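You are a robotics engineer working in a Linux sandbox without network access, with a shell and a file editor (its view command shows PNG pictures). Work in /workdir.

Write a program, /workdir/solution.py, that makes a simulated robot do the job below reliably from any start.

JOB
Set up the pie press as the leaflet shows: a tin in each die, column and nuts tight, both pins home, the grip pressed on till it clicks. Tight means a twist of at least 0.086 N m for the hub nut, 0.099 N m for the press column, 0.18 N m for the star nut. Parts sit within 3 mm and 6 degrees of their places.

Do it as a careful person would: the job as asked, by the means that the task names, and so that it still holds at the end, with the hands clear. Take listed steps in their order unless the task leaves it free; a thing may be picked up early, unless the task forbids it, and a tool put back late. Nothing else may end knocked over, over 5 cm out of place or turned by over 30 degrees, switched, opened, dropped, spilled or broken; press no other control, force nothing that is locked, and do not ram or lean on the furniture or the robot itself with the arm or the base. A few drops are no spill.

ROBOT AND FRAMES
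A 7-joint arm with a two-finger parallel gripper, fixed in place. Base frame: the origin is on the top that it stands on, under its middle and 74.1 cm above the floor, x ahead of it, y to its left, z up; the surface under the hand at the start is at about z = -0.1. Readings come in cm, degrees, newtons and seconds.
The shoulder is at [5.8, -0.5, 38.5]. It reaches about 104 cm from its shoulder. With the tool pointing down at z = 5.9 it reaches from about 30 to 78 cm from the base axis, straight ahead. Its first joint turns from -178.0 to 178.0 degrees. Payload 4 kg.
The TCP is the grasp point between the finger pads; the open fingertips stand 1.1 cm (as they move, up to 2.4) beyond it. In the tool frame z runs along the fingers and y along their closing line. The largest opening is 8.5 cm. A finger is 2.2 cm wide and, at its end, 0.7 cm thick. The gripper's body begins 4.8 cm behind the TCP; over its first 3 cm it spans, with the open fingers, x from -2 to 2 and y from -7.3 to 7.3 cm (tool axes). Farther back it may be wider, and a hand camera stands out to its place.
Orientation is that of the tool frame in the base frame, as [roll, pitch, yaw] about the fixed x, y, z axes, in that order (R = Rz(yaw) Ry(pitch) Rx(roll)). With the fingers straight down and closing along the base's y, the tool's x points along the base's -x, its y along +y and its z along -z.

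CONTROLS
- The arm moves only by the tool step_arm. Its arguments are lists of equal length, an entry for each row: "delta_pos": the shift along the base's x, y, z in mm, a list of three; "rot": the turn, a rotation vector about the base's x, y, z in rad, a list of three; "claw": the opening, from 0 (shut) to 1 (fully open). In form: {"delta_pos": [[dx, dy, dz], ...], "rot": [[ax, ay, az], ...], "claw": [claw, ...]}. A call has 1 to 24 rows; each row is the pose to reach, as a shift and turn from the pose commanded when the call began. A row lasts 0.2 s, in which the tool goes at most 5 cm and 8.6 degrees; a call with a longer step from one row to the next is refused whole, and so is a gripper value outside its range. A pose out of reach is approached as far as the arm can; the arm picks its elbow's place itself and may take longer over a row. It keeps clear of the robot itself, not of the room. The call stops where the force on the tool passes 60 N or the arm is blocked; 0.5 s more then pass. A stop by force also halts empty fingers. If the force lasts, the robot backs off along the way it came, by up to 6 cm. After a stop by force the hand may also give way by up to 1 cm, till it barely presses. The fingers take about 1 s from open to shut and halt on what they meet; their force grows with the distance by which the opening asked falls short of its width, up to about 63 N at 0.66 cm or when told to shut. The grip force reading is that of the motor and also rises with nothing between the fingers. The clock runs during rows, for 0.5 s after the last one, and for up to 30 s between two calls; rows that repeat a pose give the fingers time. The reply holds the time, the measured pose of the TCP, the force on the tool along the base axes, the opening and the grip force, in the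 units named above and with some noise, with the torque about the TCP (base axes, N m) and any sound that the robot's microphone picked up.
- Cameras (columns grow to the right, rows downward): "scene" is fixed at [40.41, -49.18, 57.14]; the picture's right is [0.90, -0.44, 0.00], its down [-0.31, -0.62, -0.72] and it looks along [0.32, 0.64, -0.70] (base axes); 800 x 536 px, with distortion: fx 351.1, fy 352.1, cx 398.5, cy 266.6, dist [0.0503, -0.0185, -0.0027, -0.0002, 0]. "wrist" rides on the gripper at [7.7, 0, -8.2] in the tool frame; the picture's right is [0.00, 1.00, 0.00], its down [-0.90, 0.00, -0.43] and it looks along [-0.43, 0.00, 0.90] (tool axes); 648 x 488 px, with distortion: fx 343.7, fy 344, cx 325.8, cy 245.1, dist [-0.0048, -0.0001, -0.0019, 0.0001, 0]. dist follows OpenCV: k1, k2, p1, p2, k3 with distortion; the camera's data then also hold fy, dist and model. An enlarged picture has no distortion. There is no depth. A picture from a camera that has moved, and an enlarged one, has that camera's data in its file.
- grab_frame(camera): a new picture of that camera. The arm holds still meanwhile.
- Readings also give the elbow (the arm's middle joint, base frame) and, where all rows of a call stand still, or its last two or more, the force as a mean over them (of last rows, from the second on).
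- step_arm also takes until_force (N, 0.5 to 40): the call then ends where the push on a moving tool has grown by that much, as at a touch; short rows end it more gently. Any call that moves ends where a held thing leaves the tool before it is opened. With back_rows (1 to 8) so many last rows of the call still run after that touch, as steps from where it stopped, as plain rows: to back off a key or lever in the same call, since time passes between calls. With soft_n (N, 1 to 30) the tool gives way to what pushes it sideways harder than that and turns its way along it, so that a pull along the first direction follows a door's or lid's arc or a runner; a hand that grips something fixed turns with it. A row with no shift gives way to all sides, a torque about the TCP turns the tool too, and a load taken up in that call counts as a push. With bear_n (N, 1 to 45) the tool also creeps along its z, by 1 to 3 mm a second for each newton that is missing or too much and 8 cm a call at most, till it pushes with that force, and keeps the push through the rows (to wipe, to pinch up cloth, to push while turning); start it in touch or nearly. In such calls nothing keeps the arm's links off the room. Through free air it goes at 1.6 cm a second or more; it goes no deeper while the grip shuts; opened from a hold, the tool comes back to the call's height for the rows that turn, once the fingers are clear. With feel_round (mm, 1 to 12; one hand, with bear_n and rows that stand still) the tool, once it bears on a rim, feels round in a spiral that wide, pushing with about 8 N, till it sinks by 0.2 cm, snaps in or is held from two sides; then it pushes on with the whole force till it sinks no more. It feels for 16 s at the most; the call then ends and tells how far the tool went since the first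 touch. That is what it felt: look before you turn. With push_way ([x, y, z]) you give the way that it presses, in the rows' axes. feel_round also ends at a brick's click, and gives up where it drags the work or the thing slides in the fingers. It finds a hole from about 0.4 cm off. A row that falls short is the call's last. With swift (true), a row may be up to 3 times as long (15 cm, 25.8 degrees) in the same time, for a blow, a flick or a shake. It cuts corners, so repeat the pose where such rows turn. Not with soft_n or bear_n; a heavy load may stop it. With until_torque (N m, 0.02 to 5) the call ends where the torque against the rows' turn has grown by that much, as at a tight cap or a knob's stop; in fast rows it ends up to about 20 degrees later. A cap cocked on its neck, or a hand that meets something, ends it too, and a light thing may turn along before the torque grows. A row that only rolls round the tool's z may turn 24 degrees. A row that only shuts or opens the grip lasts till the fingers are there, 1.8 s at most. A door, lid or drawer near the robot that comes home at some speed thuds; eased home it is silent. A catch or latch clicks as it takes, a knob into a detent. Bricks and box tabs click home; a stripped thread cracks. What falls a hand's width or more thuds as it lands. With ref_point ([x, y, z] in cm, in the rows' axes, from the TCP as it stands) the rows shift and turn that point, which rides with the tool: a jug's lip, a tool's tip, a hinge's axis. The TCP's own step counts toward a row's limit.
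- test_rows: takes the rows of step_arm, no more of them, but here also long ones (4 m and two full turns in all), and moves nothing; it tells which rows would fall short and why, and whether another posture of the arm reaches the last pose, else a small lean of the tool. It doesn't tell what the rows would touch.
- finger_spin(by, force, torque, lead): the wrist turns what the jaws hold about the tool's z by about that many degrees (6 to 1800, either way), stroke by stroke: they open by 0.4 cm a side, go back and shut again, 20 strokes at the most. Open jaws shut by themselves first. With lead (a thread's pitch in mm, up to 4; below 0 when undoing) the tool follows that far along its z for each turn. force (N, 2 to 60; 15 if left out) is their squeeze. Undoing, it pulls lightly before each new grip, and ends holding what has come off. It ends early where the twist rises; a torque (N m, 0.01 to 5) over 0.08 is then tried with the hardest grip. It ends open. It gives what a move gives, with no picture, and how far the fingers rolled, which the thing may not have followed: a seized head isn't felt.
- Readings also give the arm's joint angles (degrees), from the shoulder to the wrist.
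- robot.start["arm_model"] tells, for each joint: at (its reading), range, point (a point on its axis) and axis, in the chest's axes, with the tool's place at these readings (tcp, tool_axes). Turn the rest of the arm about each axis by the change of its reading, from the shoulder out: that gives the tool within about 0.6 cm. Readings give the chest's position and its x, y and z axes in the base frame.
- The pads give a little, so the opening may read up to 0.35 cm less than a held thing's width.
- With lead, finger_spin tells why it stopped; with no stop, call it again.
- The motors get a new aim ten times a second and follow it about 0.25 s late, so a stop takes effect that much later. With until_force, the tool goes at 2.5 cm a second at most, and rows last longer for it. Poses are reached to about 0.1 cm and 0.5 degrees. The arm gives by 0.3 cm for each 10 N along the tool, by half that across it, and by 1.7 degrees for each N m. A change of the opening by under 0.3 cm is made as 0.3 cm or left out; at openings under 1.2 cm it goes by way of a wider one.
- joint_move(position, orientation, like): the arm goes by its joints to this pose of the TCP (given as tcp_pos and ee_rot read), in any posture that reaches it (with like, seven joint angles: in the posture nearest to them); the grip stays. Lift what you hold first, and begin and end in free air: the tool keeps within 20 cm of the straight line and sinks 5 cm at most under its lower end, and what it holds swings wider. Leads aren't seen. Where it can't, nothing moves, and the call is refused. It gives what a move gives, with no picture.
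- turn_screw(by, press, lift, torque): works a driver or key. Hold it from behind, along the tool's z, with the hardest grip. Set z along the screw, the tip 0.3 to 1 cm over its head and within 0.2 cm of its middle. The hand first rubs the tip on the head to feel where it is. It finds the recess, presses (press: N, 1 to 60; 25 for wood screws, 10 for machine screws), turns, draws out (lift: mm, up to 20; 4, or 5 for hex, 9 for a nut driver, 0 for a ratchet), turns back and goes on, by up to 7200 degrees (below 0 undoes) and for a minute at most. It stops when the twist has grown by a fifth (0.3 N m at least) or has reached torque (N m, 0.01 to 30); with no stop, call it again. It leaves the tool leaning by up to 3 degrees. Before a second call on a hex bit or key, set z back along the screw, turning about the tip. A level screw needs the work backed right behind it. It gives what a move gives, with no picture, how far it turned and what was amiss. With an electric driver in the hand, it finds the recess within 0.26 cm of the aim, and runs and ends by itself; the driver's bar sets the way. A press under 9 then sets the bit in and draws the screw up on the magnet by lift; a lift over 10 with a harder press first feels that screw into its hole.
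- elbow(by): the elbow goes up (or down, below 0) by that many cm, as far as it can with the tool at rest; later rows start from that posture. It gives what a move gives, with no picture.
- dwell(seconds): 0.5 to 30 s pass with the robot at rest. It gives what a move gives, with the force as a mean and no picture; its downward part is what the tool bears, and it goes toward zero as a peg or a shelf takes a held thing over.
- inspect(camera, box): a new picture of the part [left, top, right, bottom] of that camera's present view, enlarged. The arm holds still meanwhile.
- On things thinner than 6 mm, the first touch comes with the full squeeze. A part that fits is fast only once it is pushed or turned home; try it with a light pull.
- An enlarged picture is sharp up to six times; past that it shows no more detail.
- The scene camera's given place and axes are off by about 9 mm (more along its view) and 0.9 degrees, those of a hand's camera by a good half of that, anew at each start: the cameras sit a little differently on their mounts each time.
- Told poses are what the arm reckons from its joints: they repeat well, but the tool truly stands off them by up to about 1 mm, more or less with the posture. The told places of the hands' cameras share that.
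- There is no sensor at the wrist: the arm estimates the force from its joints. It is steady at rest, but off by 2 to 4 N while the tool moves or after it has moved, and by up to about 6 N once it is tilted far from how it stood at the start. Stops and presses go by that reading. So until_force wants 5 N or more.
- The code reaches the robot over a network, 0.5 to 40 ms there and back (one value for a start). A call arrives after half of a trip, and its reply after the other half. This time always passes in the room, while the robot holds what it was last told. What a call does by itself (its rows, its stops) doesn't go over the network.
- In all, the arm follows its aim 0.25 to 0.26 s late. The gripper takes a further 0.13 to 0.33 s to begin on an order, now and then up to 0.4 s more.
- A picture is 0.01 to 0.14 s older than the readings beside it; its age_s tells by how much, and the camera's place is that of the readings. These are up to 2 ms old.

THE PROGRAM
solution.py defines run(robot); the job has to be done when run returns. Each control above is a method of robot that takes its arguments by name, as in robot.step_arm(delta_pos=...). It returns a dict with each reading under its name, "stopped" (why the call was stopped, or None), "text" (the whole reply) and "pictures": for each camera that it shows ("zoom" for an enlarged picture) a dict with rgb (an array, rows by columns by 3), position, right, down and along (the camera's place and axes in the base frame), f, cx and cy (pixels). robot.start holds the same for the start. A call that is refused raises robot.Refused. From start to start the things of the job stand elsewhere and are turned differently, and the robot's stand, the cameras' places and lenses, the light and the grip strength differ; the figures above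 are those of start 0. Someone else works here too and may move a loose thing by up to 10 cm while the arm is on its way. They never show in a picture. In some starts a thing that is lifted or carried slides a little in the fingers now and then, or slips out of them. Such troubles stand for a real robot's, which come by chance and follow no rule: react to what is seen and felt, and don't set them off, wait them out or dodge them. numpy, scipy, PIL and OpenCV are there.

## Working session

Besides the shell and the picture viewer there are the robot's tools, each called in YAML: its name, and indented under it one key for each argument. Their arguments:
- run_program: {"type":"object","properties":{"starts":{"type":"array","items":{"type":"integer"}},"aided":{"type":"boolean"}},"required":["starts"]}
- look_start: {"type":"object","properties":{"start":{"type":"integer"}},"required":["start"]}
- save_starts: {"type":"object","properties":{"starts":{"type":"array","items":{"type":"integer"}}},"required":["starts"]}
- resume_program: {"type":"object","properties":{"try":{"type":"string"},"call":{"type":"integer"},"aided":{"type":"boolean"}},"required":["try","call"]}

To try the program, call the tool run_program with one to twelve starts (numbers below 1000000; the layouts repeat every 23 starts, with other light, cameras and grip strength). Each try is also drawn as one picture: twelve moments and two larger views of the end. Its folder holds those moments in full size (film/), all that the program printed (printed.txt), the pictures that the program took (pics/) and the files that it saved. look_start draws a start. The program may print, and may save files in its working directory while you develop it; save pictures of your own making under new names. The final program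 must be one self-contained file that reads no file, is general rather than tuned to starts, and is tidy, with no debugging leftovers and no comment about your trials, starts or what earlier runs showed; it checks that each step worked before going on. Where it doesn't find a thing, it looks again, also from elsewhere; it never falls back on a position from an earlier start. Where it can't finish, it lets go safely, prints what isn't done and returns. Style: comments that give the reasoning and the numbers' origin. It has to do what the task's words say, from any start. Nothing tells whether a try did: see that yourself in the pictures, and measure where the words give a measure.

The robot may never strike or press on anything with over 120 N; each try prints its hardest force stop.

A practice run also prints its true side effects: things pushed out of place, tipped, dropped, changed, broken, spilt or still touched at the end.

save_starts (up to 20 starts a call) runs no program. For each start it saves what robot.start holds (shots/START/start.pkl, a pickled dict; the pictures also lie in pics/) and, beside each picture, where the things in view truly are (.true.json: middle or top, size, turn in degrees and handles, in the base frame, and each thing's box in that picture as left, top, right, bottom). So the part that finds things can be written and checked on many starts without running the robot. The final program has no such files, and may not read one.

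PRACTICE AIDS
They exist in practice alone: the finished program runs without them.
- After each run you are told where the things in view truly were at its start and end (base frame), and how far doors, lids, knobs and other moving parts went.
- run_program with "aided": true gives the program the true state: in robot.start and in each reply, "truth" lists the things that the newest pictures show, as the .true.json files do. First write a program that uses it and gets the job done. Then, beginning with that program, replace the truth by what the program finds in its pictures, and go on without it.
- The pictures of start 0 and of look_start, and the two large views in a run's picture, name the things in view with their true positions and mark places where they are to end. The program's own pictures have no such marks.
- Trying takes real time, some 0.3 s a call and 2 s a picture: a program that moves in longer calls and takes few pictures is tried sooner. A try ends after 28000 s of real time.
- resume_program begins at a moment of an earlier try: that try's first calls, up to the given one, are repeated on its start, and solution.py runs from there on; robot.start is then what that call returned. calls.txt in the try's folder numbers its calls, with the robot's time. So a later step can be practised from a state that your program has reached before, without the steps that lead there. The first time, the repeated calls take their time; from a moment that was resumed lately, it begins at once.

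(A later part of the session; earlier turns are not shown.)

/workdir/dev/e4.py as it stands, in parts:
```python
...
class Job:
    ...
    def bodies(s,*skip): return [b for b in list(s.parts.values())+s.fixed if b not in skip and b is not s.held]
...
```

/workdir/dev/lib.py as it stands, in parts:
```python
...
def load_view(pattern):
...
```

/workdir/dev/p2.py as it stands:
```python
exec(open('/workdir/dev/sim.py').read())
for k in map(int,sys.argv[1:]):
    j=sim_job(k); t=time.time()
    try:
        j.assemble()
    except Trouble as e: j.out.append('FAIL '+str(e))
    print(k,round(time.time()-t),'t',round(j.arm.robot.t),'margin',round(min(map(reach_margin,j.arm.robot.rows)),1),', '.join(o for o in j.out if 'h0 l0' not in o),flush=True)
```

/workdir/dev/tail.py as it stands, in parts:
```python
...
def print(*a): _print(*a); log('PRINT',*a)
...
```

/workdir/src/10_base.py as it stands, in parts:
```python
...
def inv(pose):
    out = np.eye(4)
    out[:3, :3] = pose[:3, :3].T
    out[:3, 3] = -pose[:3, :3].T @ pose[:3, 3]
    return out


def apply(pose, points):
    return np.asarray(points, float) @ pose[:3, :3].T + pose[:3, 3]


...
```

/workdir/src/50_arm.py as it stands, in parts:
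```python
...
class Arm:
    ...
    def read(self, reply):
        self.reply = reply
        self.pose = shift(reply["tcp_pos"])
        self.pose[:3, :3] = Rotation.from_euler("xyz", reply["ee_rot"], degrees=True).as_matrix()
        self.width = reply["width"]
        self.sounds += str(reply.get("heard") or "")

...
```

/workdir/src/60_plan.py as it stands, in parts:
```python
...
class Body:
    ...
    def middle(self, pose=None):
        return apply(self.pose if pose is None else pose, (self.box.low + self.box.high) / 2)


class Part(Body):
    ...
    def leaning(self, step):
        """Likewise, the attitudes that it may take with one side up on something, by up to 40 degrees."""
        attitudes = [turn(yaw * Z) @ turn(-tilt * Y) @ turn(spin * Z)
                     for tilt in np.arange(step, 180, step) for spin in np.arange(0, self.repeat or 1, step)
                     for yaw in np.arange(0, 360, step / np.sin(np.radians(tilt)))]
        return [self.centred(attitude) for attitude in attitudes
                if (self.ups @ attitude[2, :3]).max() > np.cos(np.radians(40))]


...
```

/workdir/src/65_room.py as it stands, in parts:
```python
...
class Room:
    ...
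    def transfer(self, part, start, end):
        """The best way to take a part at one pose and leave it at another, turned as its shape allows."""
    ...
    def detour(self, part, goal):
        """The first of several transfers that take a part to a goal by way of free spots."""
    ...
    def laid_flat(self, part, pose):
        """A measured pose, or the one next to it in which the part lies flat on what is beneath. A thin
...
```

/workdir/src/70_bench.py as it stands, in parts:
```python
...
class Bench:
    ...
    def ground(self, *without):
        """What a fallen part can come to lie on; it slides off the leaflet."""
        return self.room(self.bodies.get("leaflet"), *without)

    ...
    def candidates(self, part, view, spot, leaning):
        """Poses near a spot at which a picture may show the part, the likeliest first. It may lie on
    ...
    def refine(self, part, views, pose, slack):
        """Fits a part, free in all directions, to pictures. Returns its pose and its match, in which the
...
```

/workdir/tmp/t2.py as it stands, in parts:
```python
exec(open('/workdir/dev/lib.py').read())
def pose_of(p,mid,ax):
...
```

```bash
cd /workdir && sed -i 's/by up to 40 degrees/by up to 50 degrees/; s/np.cos(np.radians(40))\]/np.cos(np.radians(50))]/' src/60_plan.py && grep -n "50" src/60_plan.py | head -3; grep "^  [gx]" runs/043_start172/log.txt | head -6 | cut -c1-160; cat > tmp/t.py <<'EOF'
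exec(open('/workdir/dev/lib.py').read())
for f in sorted(glob.glob('/workdir/runs/043_start172/v*_gpunch.pkl'))[:8]:
    v,_,j=load_view(f[14:]); p=j.bodies['punch']; t=[t for t in j.st['truth'] if 'punch' in t['name']]
    if not t or abs(t[0]['centre']-j.st['spot'])[:2].max()>7: continue
    g=j.candidates(p,v,j.st['spot'],True)
    print(f[-16:],[(t[0]['centre']-p.middle(P),round(j.refine(p,[v],P,.1)[1],2)) for P in g])
v,poses,j=load_view('039_start172/v173*'); p=j.bodies['punch']; h=j.bodies['head']
h.pose=j.ground(h).laid_flat(h,j.candidates(h,v,j.st['spot'],False)[0]); h.lost_at=None; print(apply(inv(j.board),h.middle()),h.pose[2,2])
room=j.room(p); tr=room.transfer(p,p.pose,p.seat); print(tr.cost,tr.hold and p.holds.index(tr.hold)); print(room.detour(p,p.seat).cost)
EOF
python3 tmp/t.py
```

```text
97:        """Likewise, the attitudes that it may take with one side up on something, by up to 50 degrees."""
102:                if (self.ups @ attitude[2, :3]).max() > np.cos(np.radians(50))]
  g2 [29.34  4.2   0.  ] [0.56 0.52 0.5  0.47] [33.58  6.7  -2.02] ax[-0.36  0.79 -0.49] T[-0.86 -1.04  4.29] tilt 52 yaw 160.0 cpu 4
  x3 0.27 T[-0.69 -0.87  3.81] tilt 52 yaw 160.0 
  x4 0.21 T[ 1.7  -1.94 -0.21] tilt 52 yaw 160.0 
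  g5 [38.7  -3.31  0.  ] [0.46 0.44 0.43 0.42] [33.79  3.99  3.59] ax[-0.66  0.75 -0.06] T[-1.07  1.67 -1.32] tilt 52 yaw 160.0 cpu 3
  x6 0.24 T[-0.53  0.7   0.44] tilt 52 yaw 160.0 
  g7 [36.85 13.56  0.  ] [0.5  0.4  0.38 0.37] [27.34 11.76  3.49] ax[-0.8   0.17 -0.58] T[ 5.37 -6.1  -1.22] tilt 52 yaw 160.0 cpu 3
/v002_gpunch.pkl [(array([-0.28,  0.04, -0.72]), np.float64(0.56)), (array([ 1.35, -0.02,  4.28]), np.float64(0.55))]
/v010_gpunch.pkl []
[29.02  8.57  1.38] 0.9999282108876338
8.242282740402244 1
8.25885978543033
```

```bash
cd /workdir && ls && ls src && wc -l src/*.py
```

```text
__pycache__
dev
old
pics
runs
shots
solution.py
src
start0
tmp
10_base.py
20_solids.py
30_kit.py
40_vision.py
50_arm.py
60_plan.py
65_room.py
70_bench.py
80_job.py
    92 src/10_base.py
   165 src/20_solids.py
    94 src/30_kit.py
   240 src/40_vision.py
   234 src/50_arm.py
   181 src/60_plan.py
   230 src/65_room.py
   382 src/70_bench.py
   470 src/80_job.py
  2088 total
# Notes (pie press)
Leaflet (tmp/leaflet.png): 1 plate; 2 column on stud; 3 sleeve on column + washer on spindle; 4 turntable; 5 hub nut + index pin;
6 four dies; 7 four tins; 8 punch in the tin next to the column; 9 head over column+punch stem; 10 lever in the head's slot + star nut;
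11 pivot pin (from the index pin's side); 12 grip on the lever tang (click).
Kit layout on the board is the same in all starts; board yaw 128..143 deg, shifted; far die at the limit of reach (104 cm). Start 3 does not run.
Arm = Kinova Gen3 + Robotiq 2F-85. dev/lib0.py + dev/eN.py -> solution.py for experiments.
```

```bash
cd /workdir && cp -r src old/src_final0 && cat src/*.py > solution.py && python3 -m py_compile solution.py && awk 'length>120' solution.py | wc -l && grep -n -i -E "open\(|truth|pickle|savez|imwrite|debug|TODO|trial|start [0-9]|run [0-9]" solution.py; python3 -m pyflakes solution.py 2>&1 | head; (time timeout 500 python3 dev/p2.py 1) 2>&1 | tail -30
```

```text
0
507:                trials = [values] + [values + 1e-4 * np.eye(len(values))[i] for i in free]
509:                                  for camera, pose in map(poses, trials)]
python3.13: No module named pyflakes
1 30 t 610 margin 1.5 turntable:h0 l55>55 t-2 c13, die 1:h0 l10>10 t106 c3, die 2:h0 l20>20 t3 c5, die 3:h0 l35>35 t-3 c11, die 4:h0 l55>55 t-0 c17, star nut:h0 l5>5 t40 c2

real	0m30.221s
user	0m30.341s
sys	0m0.044s
```

```bash
cd /workdir && cat src/80_job.py
```

```text
# ---------------------------------------------------------------------------
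# Handling a part.
# ---------------------------------------------------------------------------

TOUCH = 8.0         # N: clear of the force reading's noise, and well under the 20 that slide the press

# Sideways offsets to try when a part stops at a hole's mouth. The chamfers guide it in from
# about 0.1 cm off, so neighbouring tries lie about that far apart.
AROUND = [0 * X] * 2 + [apply(turn(angle * Z), radius * X) for radius, count in ((0.12, 6), (0.24, 10))
                        for angle in np.arange(count) * 360 / count]
ACROSS = [offset * X for offset in (0, -0.05, 0.05, 0, -0.1, 0.1, -0.05, 0.05, -0.15, 0.15, -0.1, 0.1, -0.2, 0.2)]


class Fitter(Bench):
    """Picks parts up, pushes them into their places and lets them go."""

    def pick(self, part, seat, above=0.0):
        """Lifts a part so that it can be left `above` its seat. If it lies badly for that, it is first
        set down another way, or what hems it in is moved. Returns the goal, turned to suit the hold."""
        part.seat, goal = seat, seat @ shift(above * Z)
        for other in self.loose_near(part, seat, 0.3):
            if not self.move_aside(other):
                self.drag_out(other)
                self.search(other)
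        for _ in range(8):
            self.search(part)
            room = self.room(part)
            direct = room.transfer(part, part.pose, goal)
            if direct.hold:
                if self.take(part, direct):
                    self.lift()
                    return direct.end
            elif (stage := room.detour(part, goal)).hold:
                self.move_over(part, stage)
            elif not any(self.room(part, other).detour(part, goal).hold and self.move_aside(other)
                         for other in self.loose_near(part, part.pose, 6)[:3]):
                self.drag_out(part)
        raise Trouble(f"the {part.name} can't be taken as it lies")

    def move_aside(self, part):
        """Takes a part to the handiest free spot, and tells whether there is a way to do so."""
        self.search(part)
        room = self.room(part)
        transfers = [room.transfer(part, part.pose, spot) for spot in room.free_poses(part)]
        best = min(transfers, key=lambda transfer: transfer.cost, default=Transfer())
        if best.hold:
            self.move_over(part, best)
        return bool(best.hold)

    def drag_out(self, part):
        """Where the fingers can't get round a part, their shut tips press on it and draw it toward the
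        open. A round part rolls out from under them, so they start behind its top and go only 2.2 cm."""
        room, points = self.room(part), part.points()
        way, aside = 2.2 * room.way_out(part), (points - part.middle()) * (X + Y)
        merits = points[:, 2] - 0.15 * (aside * (aside + way)).sum(1)
        for top in points[best_apart(merits - merits.min(), points, 4, 0.8)]:
            # Leaning tips touch with their lower edge.
            tools = [tool_pose(top, yaw, lean) @ shift(-np.sign(lean), 0, -fingertip(0))
                     for yaw in range(0, 360, 15) for lean in (0, 5, -5, 20, -20, 35, -35, 50, -50)]
            costs = vec(*[room.cost(tool, [0]) + room.cost(shift(way) @ tool, [0]) for tool in tools])
            if costs.min() < np.inf:
                self.arm.open_to(0)
                self.travel(shift(2 * Z) @ tools[costs.argmin()])
                self.arm.slide(-2.6 * Z, pace=0.12, until_force=0.75 * TOUCH)
                self.arm.wipe(way, TOUCH)
                self.arm.slide(3 * Z, pace=0.5)
                part.lost_at = shift(way) @ part.pose
                return
        raise Trouble(f"the fingers can't get at the {part.name}")

    def move_over(self, part, transfer):
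        """Takes a part to a free spot."""
        if self.take(part, transfer):
            self.lift()
            self.bring(shift(3 * Z) @ transfer.end)
            self.push(shift(-0.1 * Z) @ transfer.end)
            self.release(transfer.end)

    def take(self, part, transfer):
        """Pinches a part. Returns False if a last look shows that it is no longer where it was."""
        arm, hold, tool, expected = self.arm, transfer.hold, transfer.tool, part.pose
        points = part.points(inv(tool))
        clear = fingertip(hold.width) - points[abs(points[:, 0]) < 1.5, 2].min()    # fingertips just off the part
        arm.open_to(hold.width + part.gap(hold))
        self.travel(expected @ tool @ shift(-(clear + 2) * Z))
        if shoulder_load(arm.pose, part.mass) > 0.95 and arm.reply["elbow"][2] > SHOULDER[2] + 5:
            arm.swing_elbow_out()
        if not self.sight(part) or abs(part.points() - part.points(expected)).max() > 1.0:
            return False
        if hold is not part.holds[0]:
            part.pose = self.ground(part).laid_flat(part, part.pose)
        arm.glide(part.pose @ tool @ shift(-(clear + 0.3) * Z))
        arm.move(part.pose @ tool @ shift(0.3 * hold.thin * Z), pace=0.4, until_force=1.5 * TOUCH)
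        self.hold = hold
        if place(inv(part.pose @ tool) @ arm.pose)[2] < -NEARLY:
            self.blocked.append(part.pose @ tool)
            part.lost_at = part.pose
            raise Trouble(f"the fingers met something on the way to the {part.name}")
        arm.open_to(hold.width - part.squeeze)
        grasp = inv(arm.pose) @ part.pose
        self.held, self.grasp = part, shift(-apply(grasp, hold.point)[1] * Y) @ grasp
        self.check_grip()
        return True

    def lift(self):
        """Raises the held part off its peg, or draws it out of its hole. At full stretch the arm may
        lack the strength; then it draws the part toward itself as it rises."""
        part, height = self.held, self.arm.pose[2, 3]
        self.arm.slide(3.2 * (part.seat[:3, 2] if part.is_entered() else Z), pace=0.5, until_force=3 * TOUCH)
        self.check_grip()
        if self.arm.pose[2, 3] < height + 2 and shoulder_load(self.arm.pose, part.mass) > 0.95:
            self.arm.slide(6 * unit((SHOULDER - place(self.arm.pose)) * (X + Y)), pace=0.5, until_force=2 * TOUCH)
        self.look_in_hand()

    def bring(self, pose):
        """Carries the held part to a pose, and sees how it is held there."""
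        self.travel(pose @ inv(self.grasp))
        self.look_in_hand()

    def short_of(self, goal):
        return apply(inv(goal), place(self.arm.pose @ self.grasp))[2]

    def push(self, goal, force=TOUCH):
        """Moves the held part to a pose, or as far as it goes with a force. A stop takes a quarter
        of a second, so the rows are as short as one call allows, down to 1.5 mm."""
        tool = goal @ inv(self.grasp)
        self.arm.move(tool, pace=max(0.15, norm(place(tool) - place(self.arm.aim)) / 23), until_force=force)
        self.check_grip()

    def try_insert(self, goal, depth, beyond, nearly=NEARLY):
        """Pushes the held part `depth` along the goal's -z, aiming `beyond` the goal so that it
        seats. Tells whether it went in; if not, it is drawn back."""
        self.arm.glide(goal @ shift((depth + 0.25) * Z) @ inv(self.grasp), pace=1.5)
        self.check_grip()
        self.push(goal @ shift(-beyond * Z))
        self.look_in_hand()
        if self.short_of(goal) < nearly:
            return True
        self.arm.slide(max(0.3, depth + 0.25 - self.short_of(goal)) * goal[:3, 2], pace=1.0)
        self.check_grip()
        return False

    def insert(self, goal, depth, beyond=0.3, offsets=AROUND, nearly=NEARLY):
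        """Tries the goal and then places a little to its side. Returns the one where the part went in."""
        for offset in offsets:
            if self.try_insert(goal @ shift(offset), depth, beyond, nearly):
                return goal @ shift(offset)
        raise Trouble(f"the {self.held.name} does not go in")

    def release(self, pose):
        """Leaves the held part, which should come to rest at the pose."""
        self.held.pose, self.held = pose, None
        self.back_off()

    def back_off(self):
        """Opens the fingers and draws them back far enough to see what they were round."""
        self.arm.open_to(max(self.arm.width, self.hold.width + GAP))
        self.arm.glide(self.arm.aim @ shift(-(self.hold.bite + 4.5) * Z), pace=1.5)
        self.hold = None

    def let_go(self):
        """Frees the hand after trouble. A held part goes back to where it was taken from, or as far
        toward there as the hand gets, and is lowered till it touches."""
        if self.held:
            with suppress(Trouble):
                self.travel(shift(3 * Z) @ self.held.pose @ inv(self.grasp))
        if self.held:
            height = (self.arm.pose @ self.grasp)[2, 3] - self.held.pose[2, 3]
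            self.arm.slide(-(height + 0.1) * Z, pace=0.2, until_force=TOUCH)
            self.release(self.arm.pose @ self.grasp)
        if self.hold:
            self.back_off()


# ---------------------------------------------------------------------------
# The leaflet's steps. Seats are given in the press frame; their heights are
# the sums of the sizes of the parts beneath.
# ---------------------------------------------------------------------------

ON_STUD = shift(COLUMN_Y * Y)
ON_TANG = shift(-5.2 * Y) @ Z_TO_FRONT      # the grip in the lever's frame
IN_HEAD = shift(PIVOT + (1.09 - 3.2) * X) @ Z_TO_X      # the pivot pin, with its knob at the head's cheek
THREAD = 0.68       # how far above its seat a screwed part rests on the thread's start
# Light parts that a falling one could knock out of their seats, each with the part that locks it in.
LOCKS = {"tin 1": "punch", "tin 2": None, "tin 3": None, "tin 4": None, "punch": "head", "lever": "pivot pin"}
# What a part takes along when it turns within its play.
RIDERS = {"turntable": [f"{kind} {k}" for kind in ("die", "tin") for k in range(1, 5)],
          "head": ["punch", "lever", "pivot pin", "grip"], "lever": ["grip"]}
SWIVELLED = Leeway((0.08, 0.08, 0.03, 0.2, 0, 4), (0.1, 0.1, 0), 0.1, grid((0, 0, 9), 1.5))
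SIDE_PLAY = Leeway((0.15, 0.05, 0.02, 0, 0, 3), (0.3, 0, 0), 0.1, grid((0, 0, 4.5), 1.5))


class Assembly(Fitter):

    def steps(self):
        """Each part in the leaflet's order, with what fits it. The twists asked are about twice the
        job's, since the wrist's torque is only an estimate; the leads are those of M10 and M8."""
        yield "column", partial(self.screw_on, seat=ON_STUD, stud=1.42, lead=1.5, torque=0.2, guides=["plate"])
        # With a drop, the fingers can't go all the way: the column's top, the plate or the die is in their way.
        yield "sleeve", partial(self.put, seat=ON_STUD @ shift(0.8 * Z), depth=13.8, guides=["column"], drop=1.9)
        yield "washer", partial(self.put, seat=np.eye(4), depth=5.06, guides=["spindle"], drop=0.85)
        yield "turntable", partial(self.put, seat=shift(0.3 * Z), depth=4.76, guides=["plate", "sleeve", "column"])
        yield "hub nut", partial(self.screw_on, seat=shift(3.87 * Z), stud=1.2, lead=1.25, torque=0.18,
                                 guides=["spindle", "turntable"])
        yield "index pin", self.fit_index_pin
        # Dies are taken from near to far. The farthest needs a flat hand, so it gets the side toward the robot.
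        for k, station in enumerate(STATIONS, 1):
            yield f"die {k}", partial(self.put, seat=shift(station + 0.43 * Z), depth=0.87, guides=["turntable"])
        for k, station in enumerate(STATIONS, 1):
            yield f"tin {k}", partial(self.put, seat=shift(station + 1.65 * Z), depth=1.5, drop=0.65)
        yield "punch", partial(self.put, seat=shift(STATIONS[0] + 1.76 * Z), depth=2.1, drop=0.02)
        yield "head", partial(self.put, seat=ON_STUD @ shift(7.0 * Z), depth=7.6)
        yield "lever", self.fit_lever
        yield "star nut", partial(self.screw_on, seat=ON_STUD @ shift(13.4 * Z), stud=1.2, lead=1.25, torque=0.32,
                                  guides=["column"])
        yield "pivot pin", self.fit_pivot_pin
        yield "grip", self.fit_grip

    def missing(self):
        return [name for name, _ in self.steps() if name not in self.fixed_to_press]

    def assemble(self):
        """Fits the first part that is missing, till none is. After trouble it frees the hand, sees
        how things lie and tries again."""
        fits, setbacks = dict(self.steps()), Counter()
        while self.missing():
            part = self.bodies[self.missing()[0]]
            try:
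                if setbacks[part]:
                    self.take_stock(part)
                else:
                    self.withdraw()
                    self.before, self.blocked = self.overview(), []
                fits[part.name](part)
                self.fixed_to_press.append(part.name)
                if not self.missing():
                    self.last_check()
            except Trouble as trouble:
                setbacks[part] += 1
                if setbacks[part] > 6:
                    raise
                print(f"Setback at the {part.name}: {trouble}.")
                self.let_go()

    def take_stock(self, part):
        """Finds a part that was lost, and looks at those that it may have knocked."""
        hints = self.changed_spots()
        self.search(part, hints)
        for other in self.parts:
            apart = min(norm((spot - other.middle())[:2]) for spot in (part.middle(), *hints))
            if other is not part and apart < other.radius + 3:
                if other.name not in self.fixed_to_press:
                    self.visit(other)
                elif other.name in LOCKS and LOCKS[other.name] not in self.fixed_to_press:
                    self.review([other.name])

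    def review(self, names):
        """Checks that fitted parts are still in their places."""
        for name in names:
            self.fixed_to_press.remove(name)
            if not self.visit(self.bodies[name]):
                raise Trouble(f"the {name} is out of its place")
            self.fixed_to_press.append(name)

    def last_check(self):
        """Looks again at what nothing locks in. The index pin leaves the turntable 1.5 degrees of
        play, and the tins' places turn with it."""
        with suppress(Trouble):
            self.look_at_head()
            self.follow("turntable", SWIVELLED._replace(turns=grid((0, 0, 2), 1)))
        self.review(["index pin", "tin 2", "tin 3", "tin 4", "grip"])

    def follow(self, name, leeway, to_beat=SEEN):
        """Measures a fitted part that has play in its seat."""
        part = self.bodies[name]
        found = self.measure(part, part.pose, part.pose, leeway, to_beat=to_beat)
        if found is None:
            raise Trouble(f"the {name} does not show in its place")
        self.note_pose(part, found)

    def note_pose(self, part, pose):
        change = pose @ inv(part.pose)
        for name in {part.name, *RIDERS[part.name]}.intersection(self.fixed_to_press):
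            self.bodies[name].pose = change @ self.bodies[name].pose

    def offer(self, goal, depth, guides):
        """Brings the held part to 2.5 cm before its hole. The arm's error changes with its posture,
        so the guides, the bodies round the hole, are measured from there. Returns the goal corrected."""
        self.bring(goal @ shift((depth + 2.5) * Z))
        if not guides:
            return goal
        mouth = apply(goal, depth * Z)
        view = self.eye.look_at([mouth], 12 if "plate" in guides else max(3.0, self.held.box.high[0] + 0.5))
        terms = [(view, body.shape, self.screens(body, mouth), lambda x, body=body: (view.pose, shift(x) @ body.pose))
                 for body in map(self.bodies.get, guides)]
        return shift(fit_edges(terms, np.zeros(3), (0.1, 0.1, 0.03), (0.12, 0.08, 0.04, 0.02))) @ goal

    def confirm(self, part, likely=SEATED):
        """Checks in a picture that a part sits at the pose where it was left. Returns the pose seen."""
        left_at = part.pose
        if not self.sight(part, likely):
            raise Trouble(f"the {part.name} does not show in its place")
        if not part.sits_at(left_at):
            part.lost_at = part.pose
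            raise Trouble(f"the {part.name} sits askew")
        seen = part.pose
        part.centre_on(part.seat)
        return seen

    def put(self, part, seat, depth, guides=(), drop=0.0):
        """Lowers a part over or into others; with a `drop`, it is let go that far above its seat."""
        if part.sits_at(self.press @ seat):     # it has slipped out of the fingers right into its place
            part.centre_on(self.press @ seat)
            return
        goal = self.offer(self.pick(part, self.press @ seat, drop), depth - drop, guides)
        self.insert(goal, depth - drop, beyond=0.0 if drop else 0.3)
        self.release(goal @ shift(-drop * Z))
        self.confirm(part)

    def screw_on(self, part, seat, stud, lead, torque, guides):
        """Sets a part on a stud of that length and turns it till it is tight."""
        seat = self.press @ seat
        if not any(part.sits_at(seat @ shift(height * Z)) for height in np.linspace(0, THREAD, 5)):
            goal = self.offer(self.pick(part, seat @ shift(THREAD * Z)), stud - THREAD, guides)
            self.insert(goal, stud - THREAD)
            # The fingers turn about the tool's z; a part off that axis would wrench at the stud.
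            if norm(place(self.grasp)[:2]) > 0.2 or norm(swing(-Z, self.grasp[:3, 2])) > 2.5:
                self.release(goal)
        if not self.held and not self.take(part, self.room(part).from_above(part)):
            raise Trouble(f"the {part.name} is not on its stud")
        for _ in range(5):      # a call gives two to three turns, and the threads are six long
            stopped = self.arm.call("finger_spin", by=1800, lead=lead, torque=torque)["stopped"]
            if stopped:
                break
        part.seat = seat
        self.release(seat)
        self.confirm(part, SEATED._replace(turns=grid((0, 0, part.repeat / 2), 3), spread=SEATED.spread[:5] + (30,)))
        if "torque asked" not in (stopped or ""):
            raise Trouble(f"the {part.name} did not come tight ({stopped})")

    def fit_index_pin(self, pin):
        """The pin goes through the turntable into the plate. If the turntable has turned, the pin
        is first put into it alone and draws it round."""
        seat, turntable = self.press @ shift(BUSH - 1.1 * Z), self.bodies["turntable"]
        if pin.sits_at(seat):
            return
        goal = self.pick(pin, seat)
        self.bring(goal @ shift(4.9 * Z))
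        turned = Leeway((0.03, 0.03, 0, 0, 0, 20), (0, 0, 0), 0.2, grid((0, 0, 45), 2))
        found = self.measure(turntable, turntable.pose, turntable.pose, turned, ASKEW)
        if found is None:
            raise Trouble("the turntable does not show in its place")
        offset = min((apply(found @ turn(90 * k * Z), BUSH) - place(goal) for k in range(4)), key=norm) * (X + Y)
        if norm(offset) > 0.12:
            self.insert(shift(offset) @ goal @ shift(1.5 * Z), 0.9, beyond=0.0)
            self.push(goal @ shift(1.5 * Z))
            self.arm.slide(2 * Z, pace=1.0)
        self.note_pose(turntable, self.press @ shift(0.3 * Z))
        goal = self.offer(goal, 2.4, ["turntable"])
        self.insert(goal, 2.4)
        self.release(goal)
        self.confirm(pin)

    def sight_head(self):
        """Even under a tight star nut the head can swivel about the column, with all that it carries."""
        # It can't leave the column, and its dark sides show poorly, so a weaker match will do.
        self.follow("head", SWIVELLED, to_beat=0.33)

    def look_at_head(self):
        """Measures the head from above and in front, much as the hand stands for lever and grip."""
        self.arm.open_to(5.0)
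        self.travel(self.eye.viewpoint(apply(self.bodies["head"].pose, PIVOT - 3.5 * Y), 20,
                                       heading(self.press[:3, 1]), 0))
        self.sight_head()

    def square_head(self):
        """Each degree of swivel takes the punch 1.1 mm off its tin's middle. A pinch of the punch's
        guide, which is 2.8 cm wide, centres it again."""
        head, yaw = self.bodies["head"], heading(self.press[:3, 1])
        for allowed in (0.8, 1.1, 1.4, 1.7):
            self.look_at_head()
            swivel = wrap(heading(head.pose[:3, 1]) - yaw)
            if abs(swivel) < allowed:
                return
            tool = tool_pose(apply(head.pose @ turn(-swivel * Z), (0, -6.4, 1.5 + fingertip(2.8))), yaw)
            self.travel(shift(5.5 * Z) @ tool)
            self.arm.move(tool, pace=0.4, until_force=TOUCH)
            if norm(place(self.arm.pose) - place(tool)) < NEARLY:
                self.arm.open_to(2.6)
                self.arm.open_to(5.0)
            self.arm.glide(shift(5.5 * Z) @ tool, pace=1.5)
        raise Trouble("the head does not stay over the tin")

    def fit_lever(self, lever):
        """The slot is hardly wider than the lever. The lever goes in 0.3 cm clear of the slot's back,
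        so that only the sideways fit matters, and is then slid back till the cross holes meet."""
        self.look_at_head()
        goal = self.pick(lever, self.bodies["head"].pose @ shift(PIVOT - 0.05 * Z))
        ahead = self.offer(goal @ shift(-0.3 * Y), 1.65, [])
        self.push(self.insert(ahead, 1.65, beyond=-0.1, offsets=ACROSS, nearly=0.7) @ shift(0, 0.3, 0.05))
        self.release(goal)
        lever.pose = self.confirm(lever)
        if abs(apply(inv(goal), place(lever.pose))[1]) > 0.15:      # what the pin's point can still draw in
            raise Trouble("the lever's hole is not in line with the head's")

    def fit_pivot_pin(self, pin):
        """The pin's friction swivels the head away from it. That jams a pin which lags the head and
        frees one which leads, so the pin is offered 1.5 degrees ahead of the head as it then stands."""
        head = self.bodies["head"]
        in_head = inv(head.pose) @ self.pick(pin, head.pose @ IN_HEAD)
        for offset in [0 * X] + AROUND[:8]:
            self.bring(head.pose @ in_head @ shift(5.7 * Z))
            self.sight_head()
            pin.seat = head.pose @ turn_about(PIVOT, -1.5 * Z) @ in_head
            if self.try_insert(pin.seat @ shift(offset), 3.2, beyond=0.2):
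                self.release(pin.seat)
                self.sight_head()
                pin.pose = pin.seat = head.pose @ in_head
                self.confirm(pin, SEATED._replace(spread=(0.08, 0.08, 0.05, 2, 2, 2)))
                return
        self.fixed_to_press.remove("lever")     # it may have shifted in its slot, so it is seated anew
        raise Trouble("the pivot pin does not go in")

    def has_clicked(self):
        return "click" in self.arm.sounds or "snap" in self.arm.sounds

    def fit_grip(self, grip):
        """The lever has side play, so its tang is measured first. The grip is pushed harder only
        once it is on the tang, and is let go only after the click."""
        lever = self.bodies["lever"]
        if not (self.has_clicked() and norm(grip.middle() - grip.middle(lever.pose @ ON_TANG)) < 1):
            self.square_head()
            self.follow("lever", SIDE_PLAY)
            goal = self.offer(self.pick(grip, level(lever.pose) @ ON_TANG), 2.4, ["lever"])
            self.arm.sounds = ""
            goal = self.insert(goal @ shift(1.2 * Z), 1.2, beyond=0.0) @ shift(-1.2 * Z)
            # Halfway on, the grip takes the lever along and so can turn it into line with the press.
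            self.click_home(turn_about(place(lever.pose), turn_between(level(lever.pose), self.press)) @ goal)
        self.square_head()
        self.follow("lever", SIDE_PLAY)
        grip.pose = level(lever.pose) @ turn(2 * X) @ ON_TANG       # its weight sinks the lever onto the punch
        if not self.sight(grip, SEATED._replace(spread=(0.15, 0.15, 0.1, 1, 1, 2))):
            raise Trouble("the grip does not show on the lever")

    def click_home(self, goal):
        for force in (12, 18, 26, 34, 40):
            # The arm gives by 0.15 cm for each 10 N, so the aim has to lie that much deeper.
            self.push(goal @ shift(-(0.1 + 0.015 * force) * Z), force)
            if self.has_clicked():
                self.release(goal)
                return
            self.look_in_hand()
        self.arm.slide(4 * goal[:3, 2], pace=0.5)
        raise Trouble("the grip did not click")


def run(robot):
    job = Assembly(robot)
    try:
        job.survey()
        job.assemble()
        print("The pie press is set up.")
    except Exception as trouble:        # whatever went wrong, the hand has to end empty and clear
        print(f"Stopped: {trouble}. Not fitted: {', '.join(job.missing()) or 'nothing'}.")
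        with suppress(Trouble, robot.Refused):
            job.let_go()
    with suppress(Trouble, robot.Refused):
        job.arm.rest()
```

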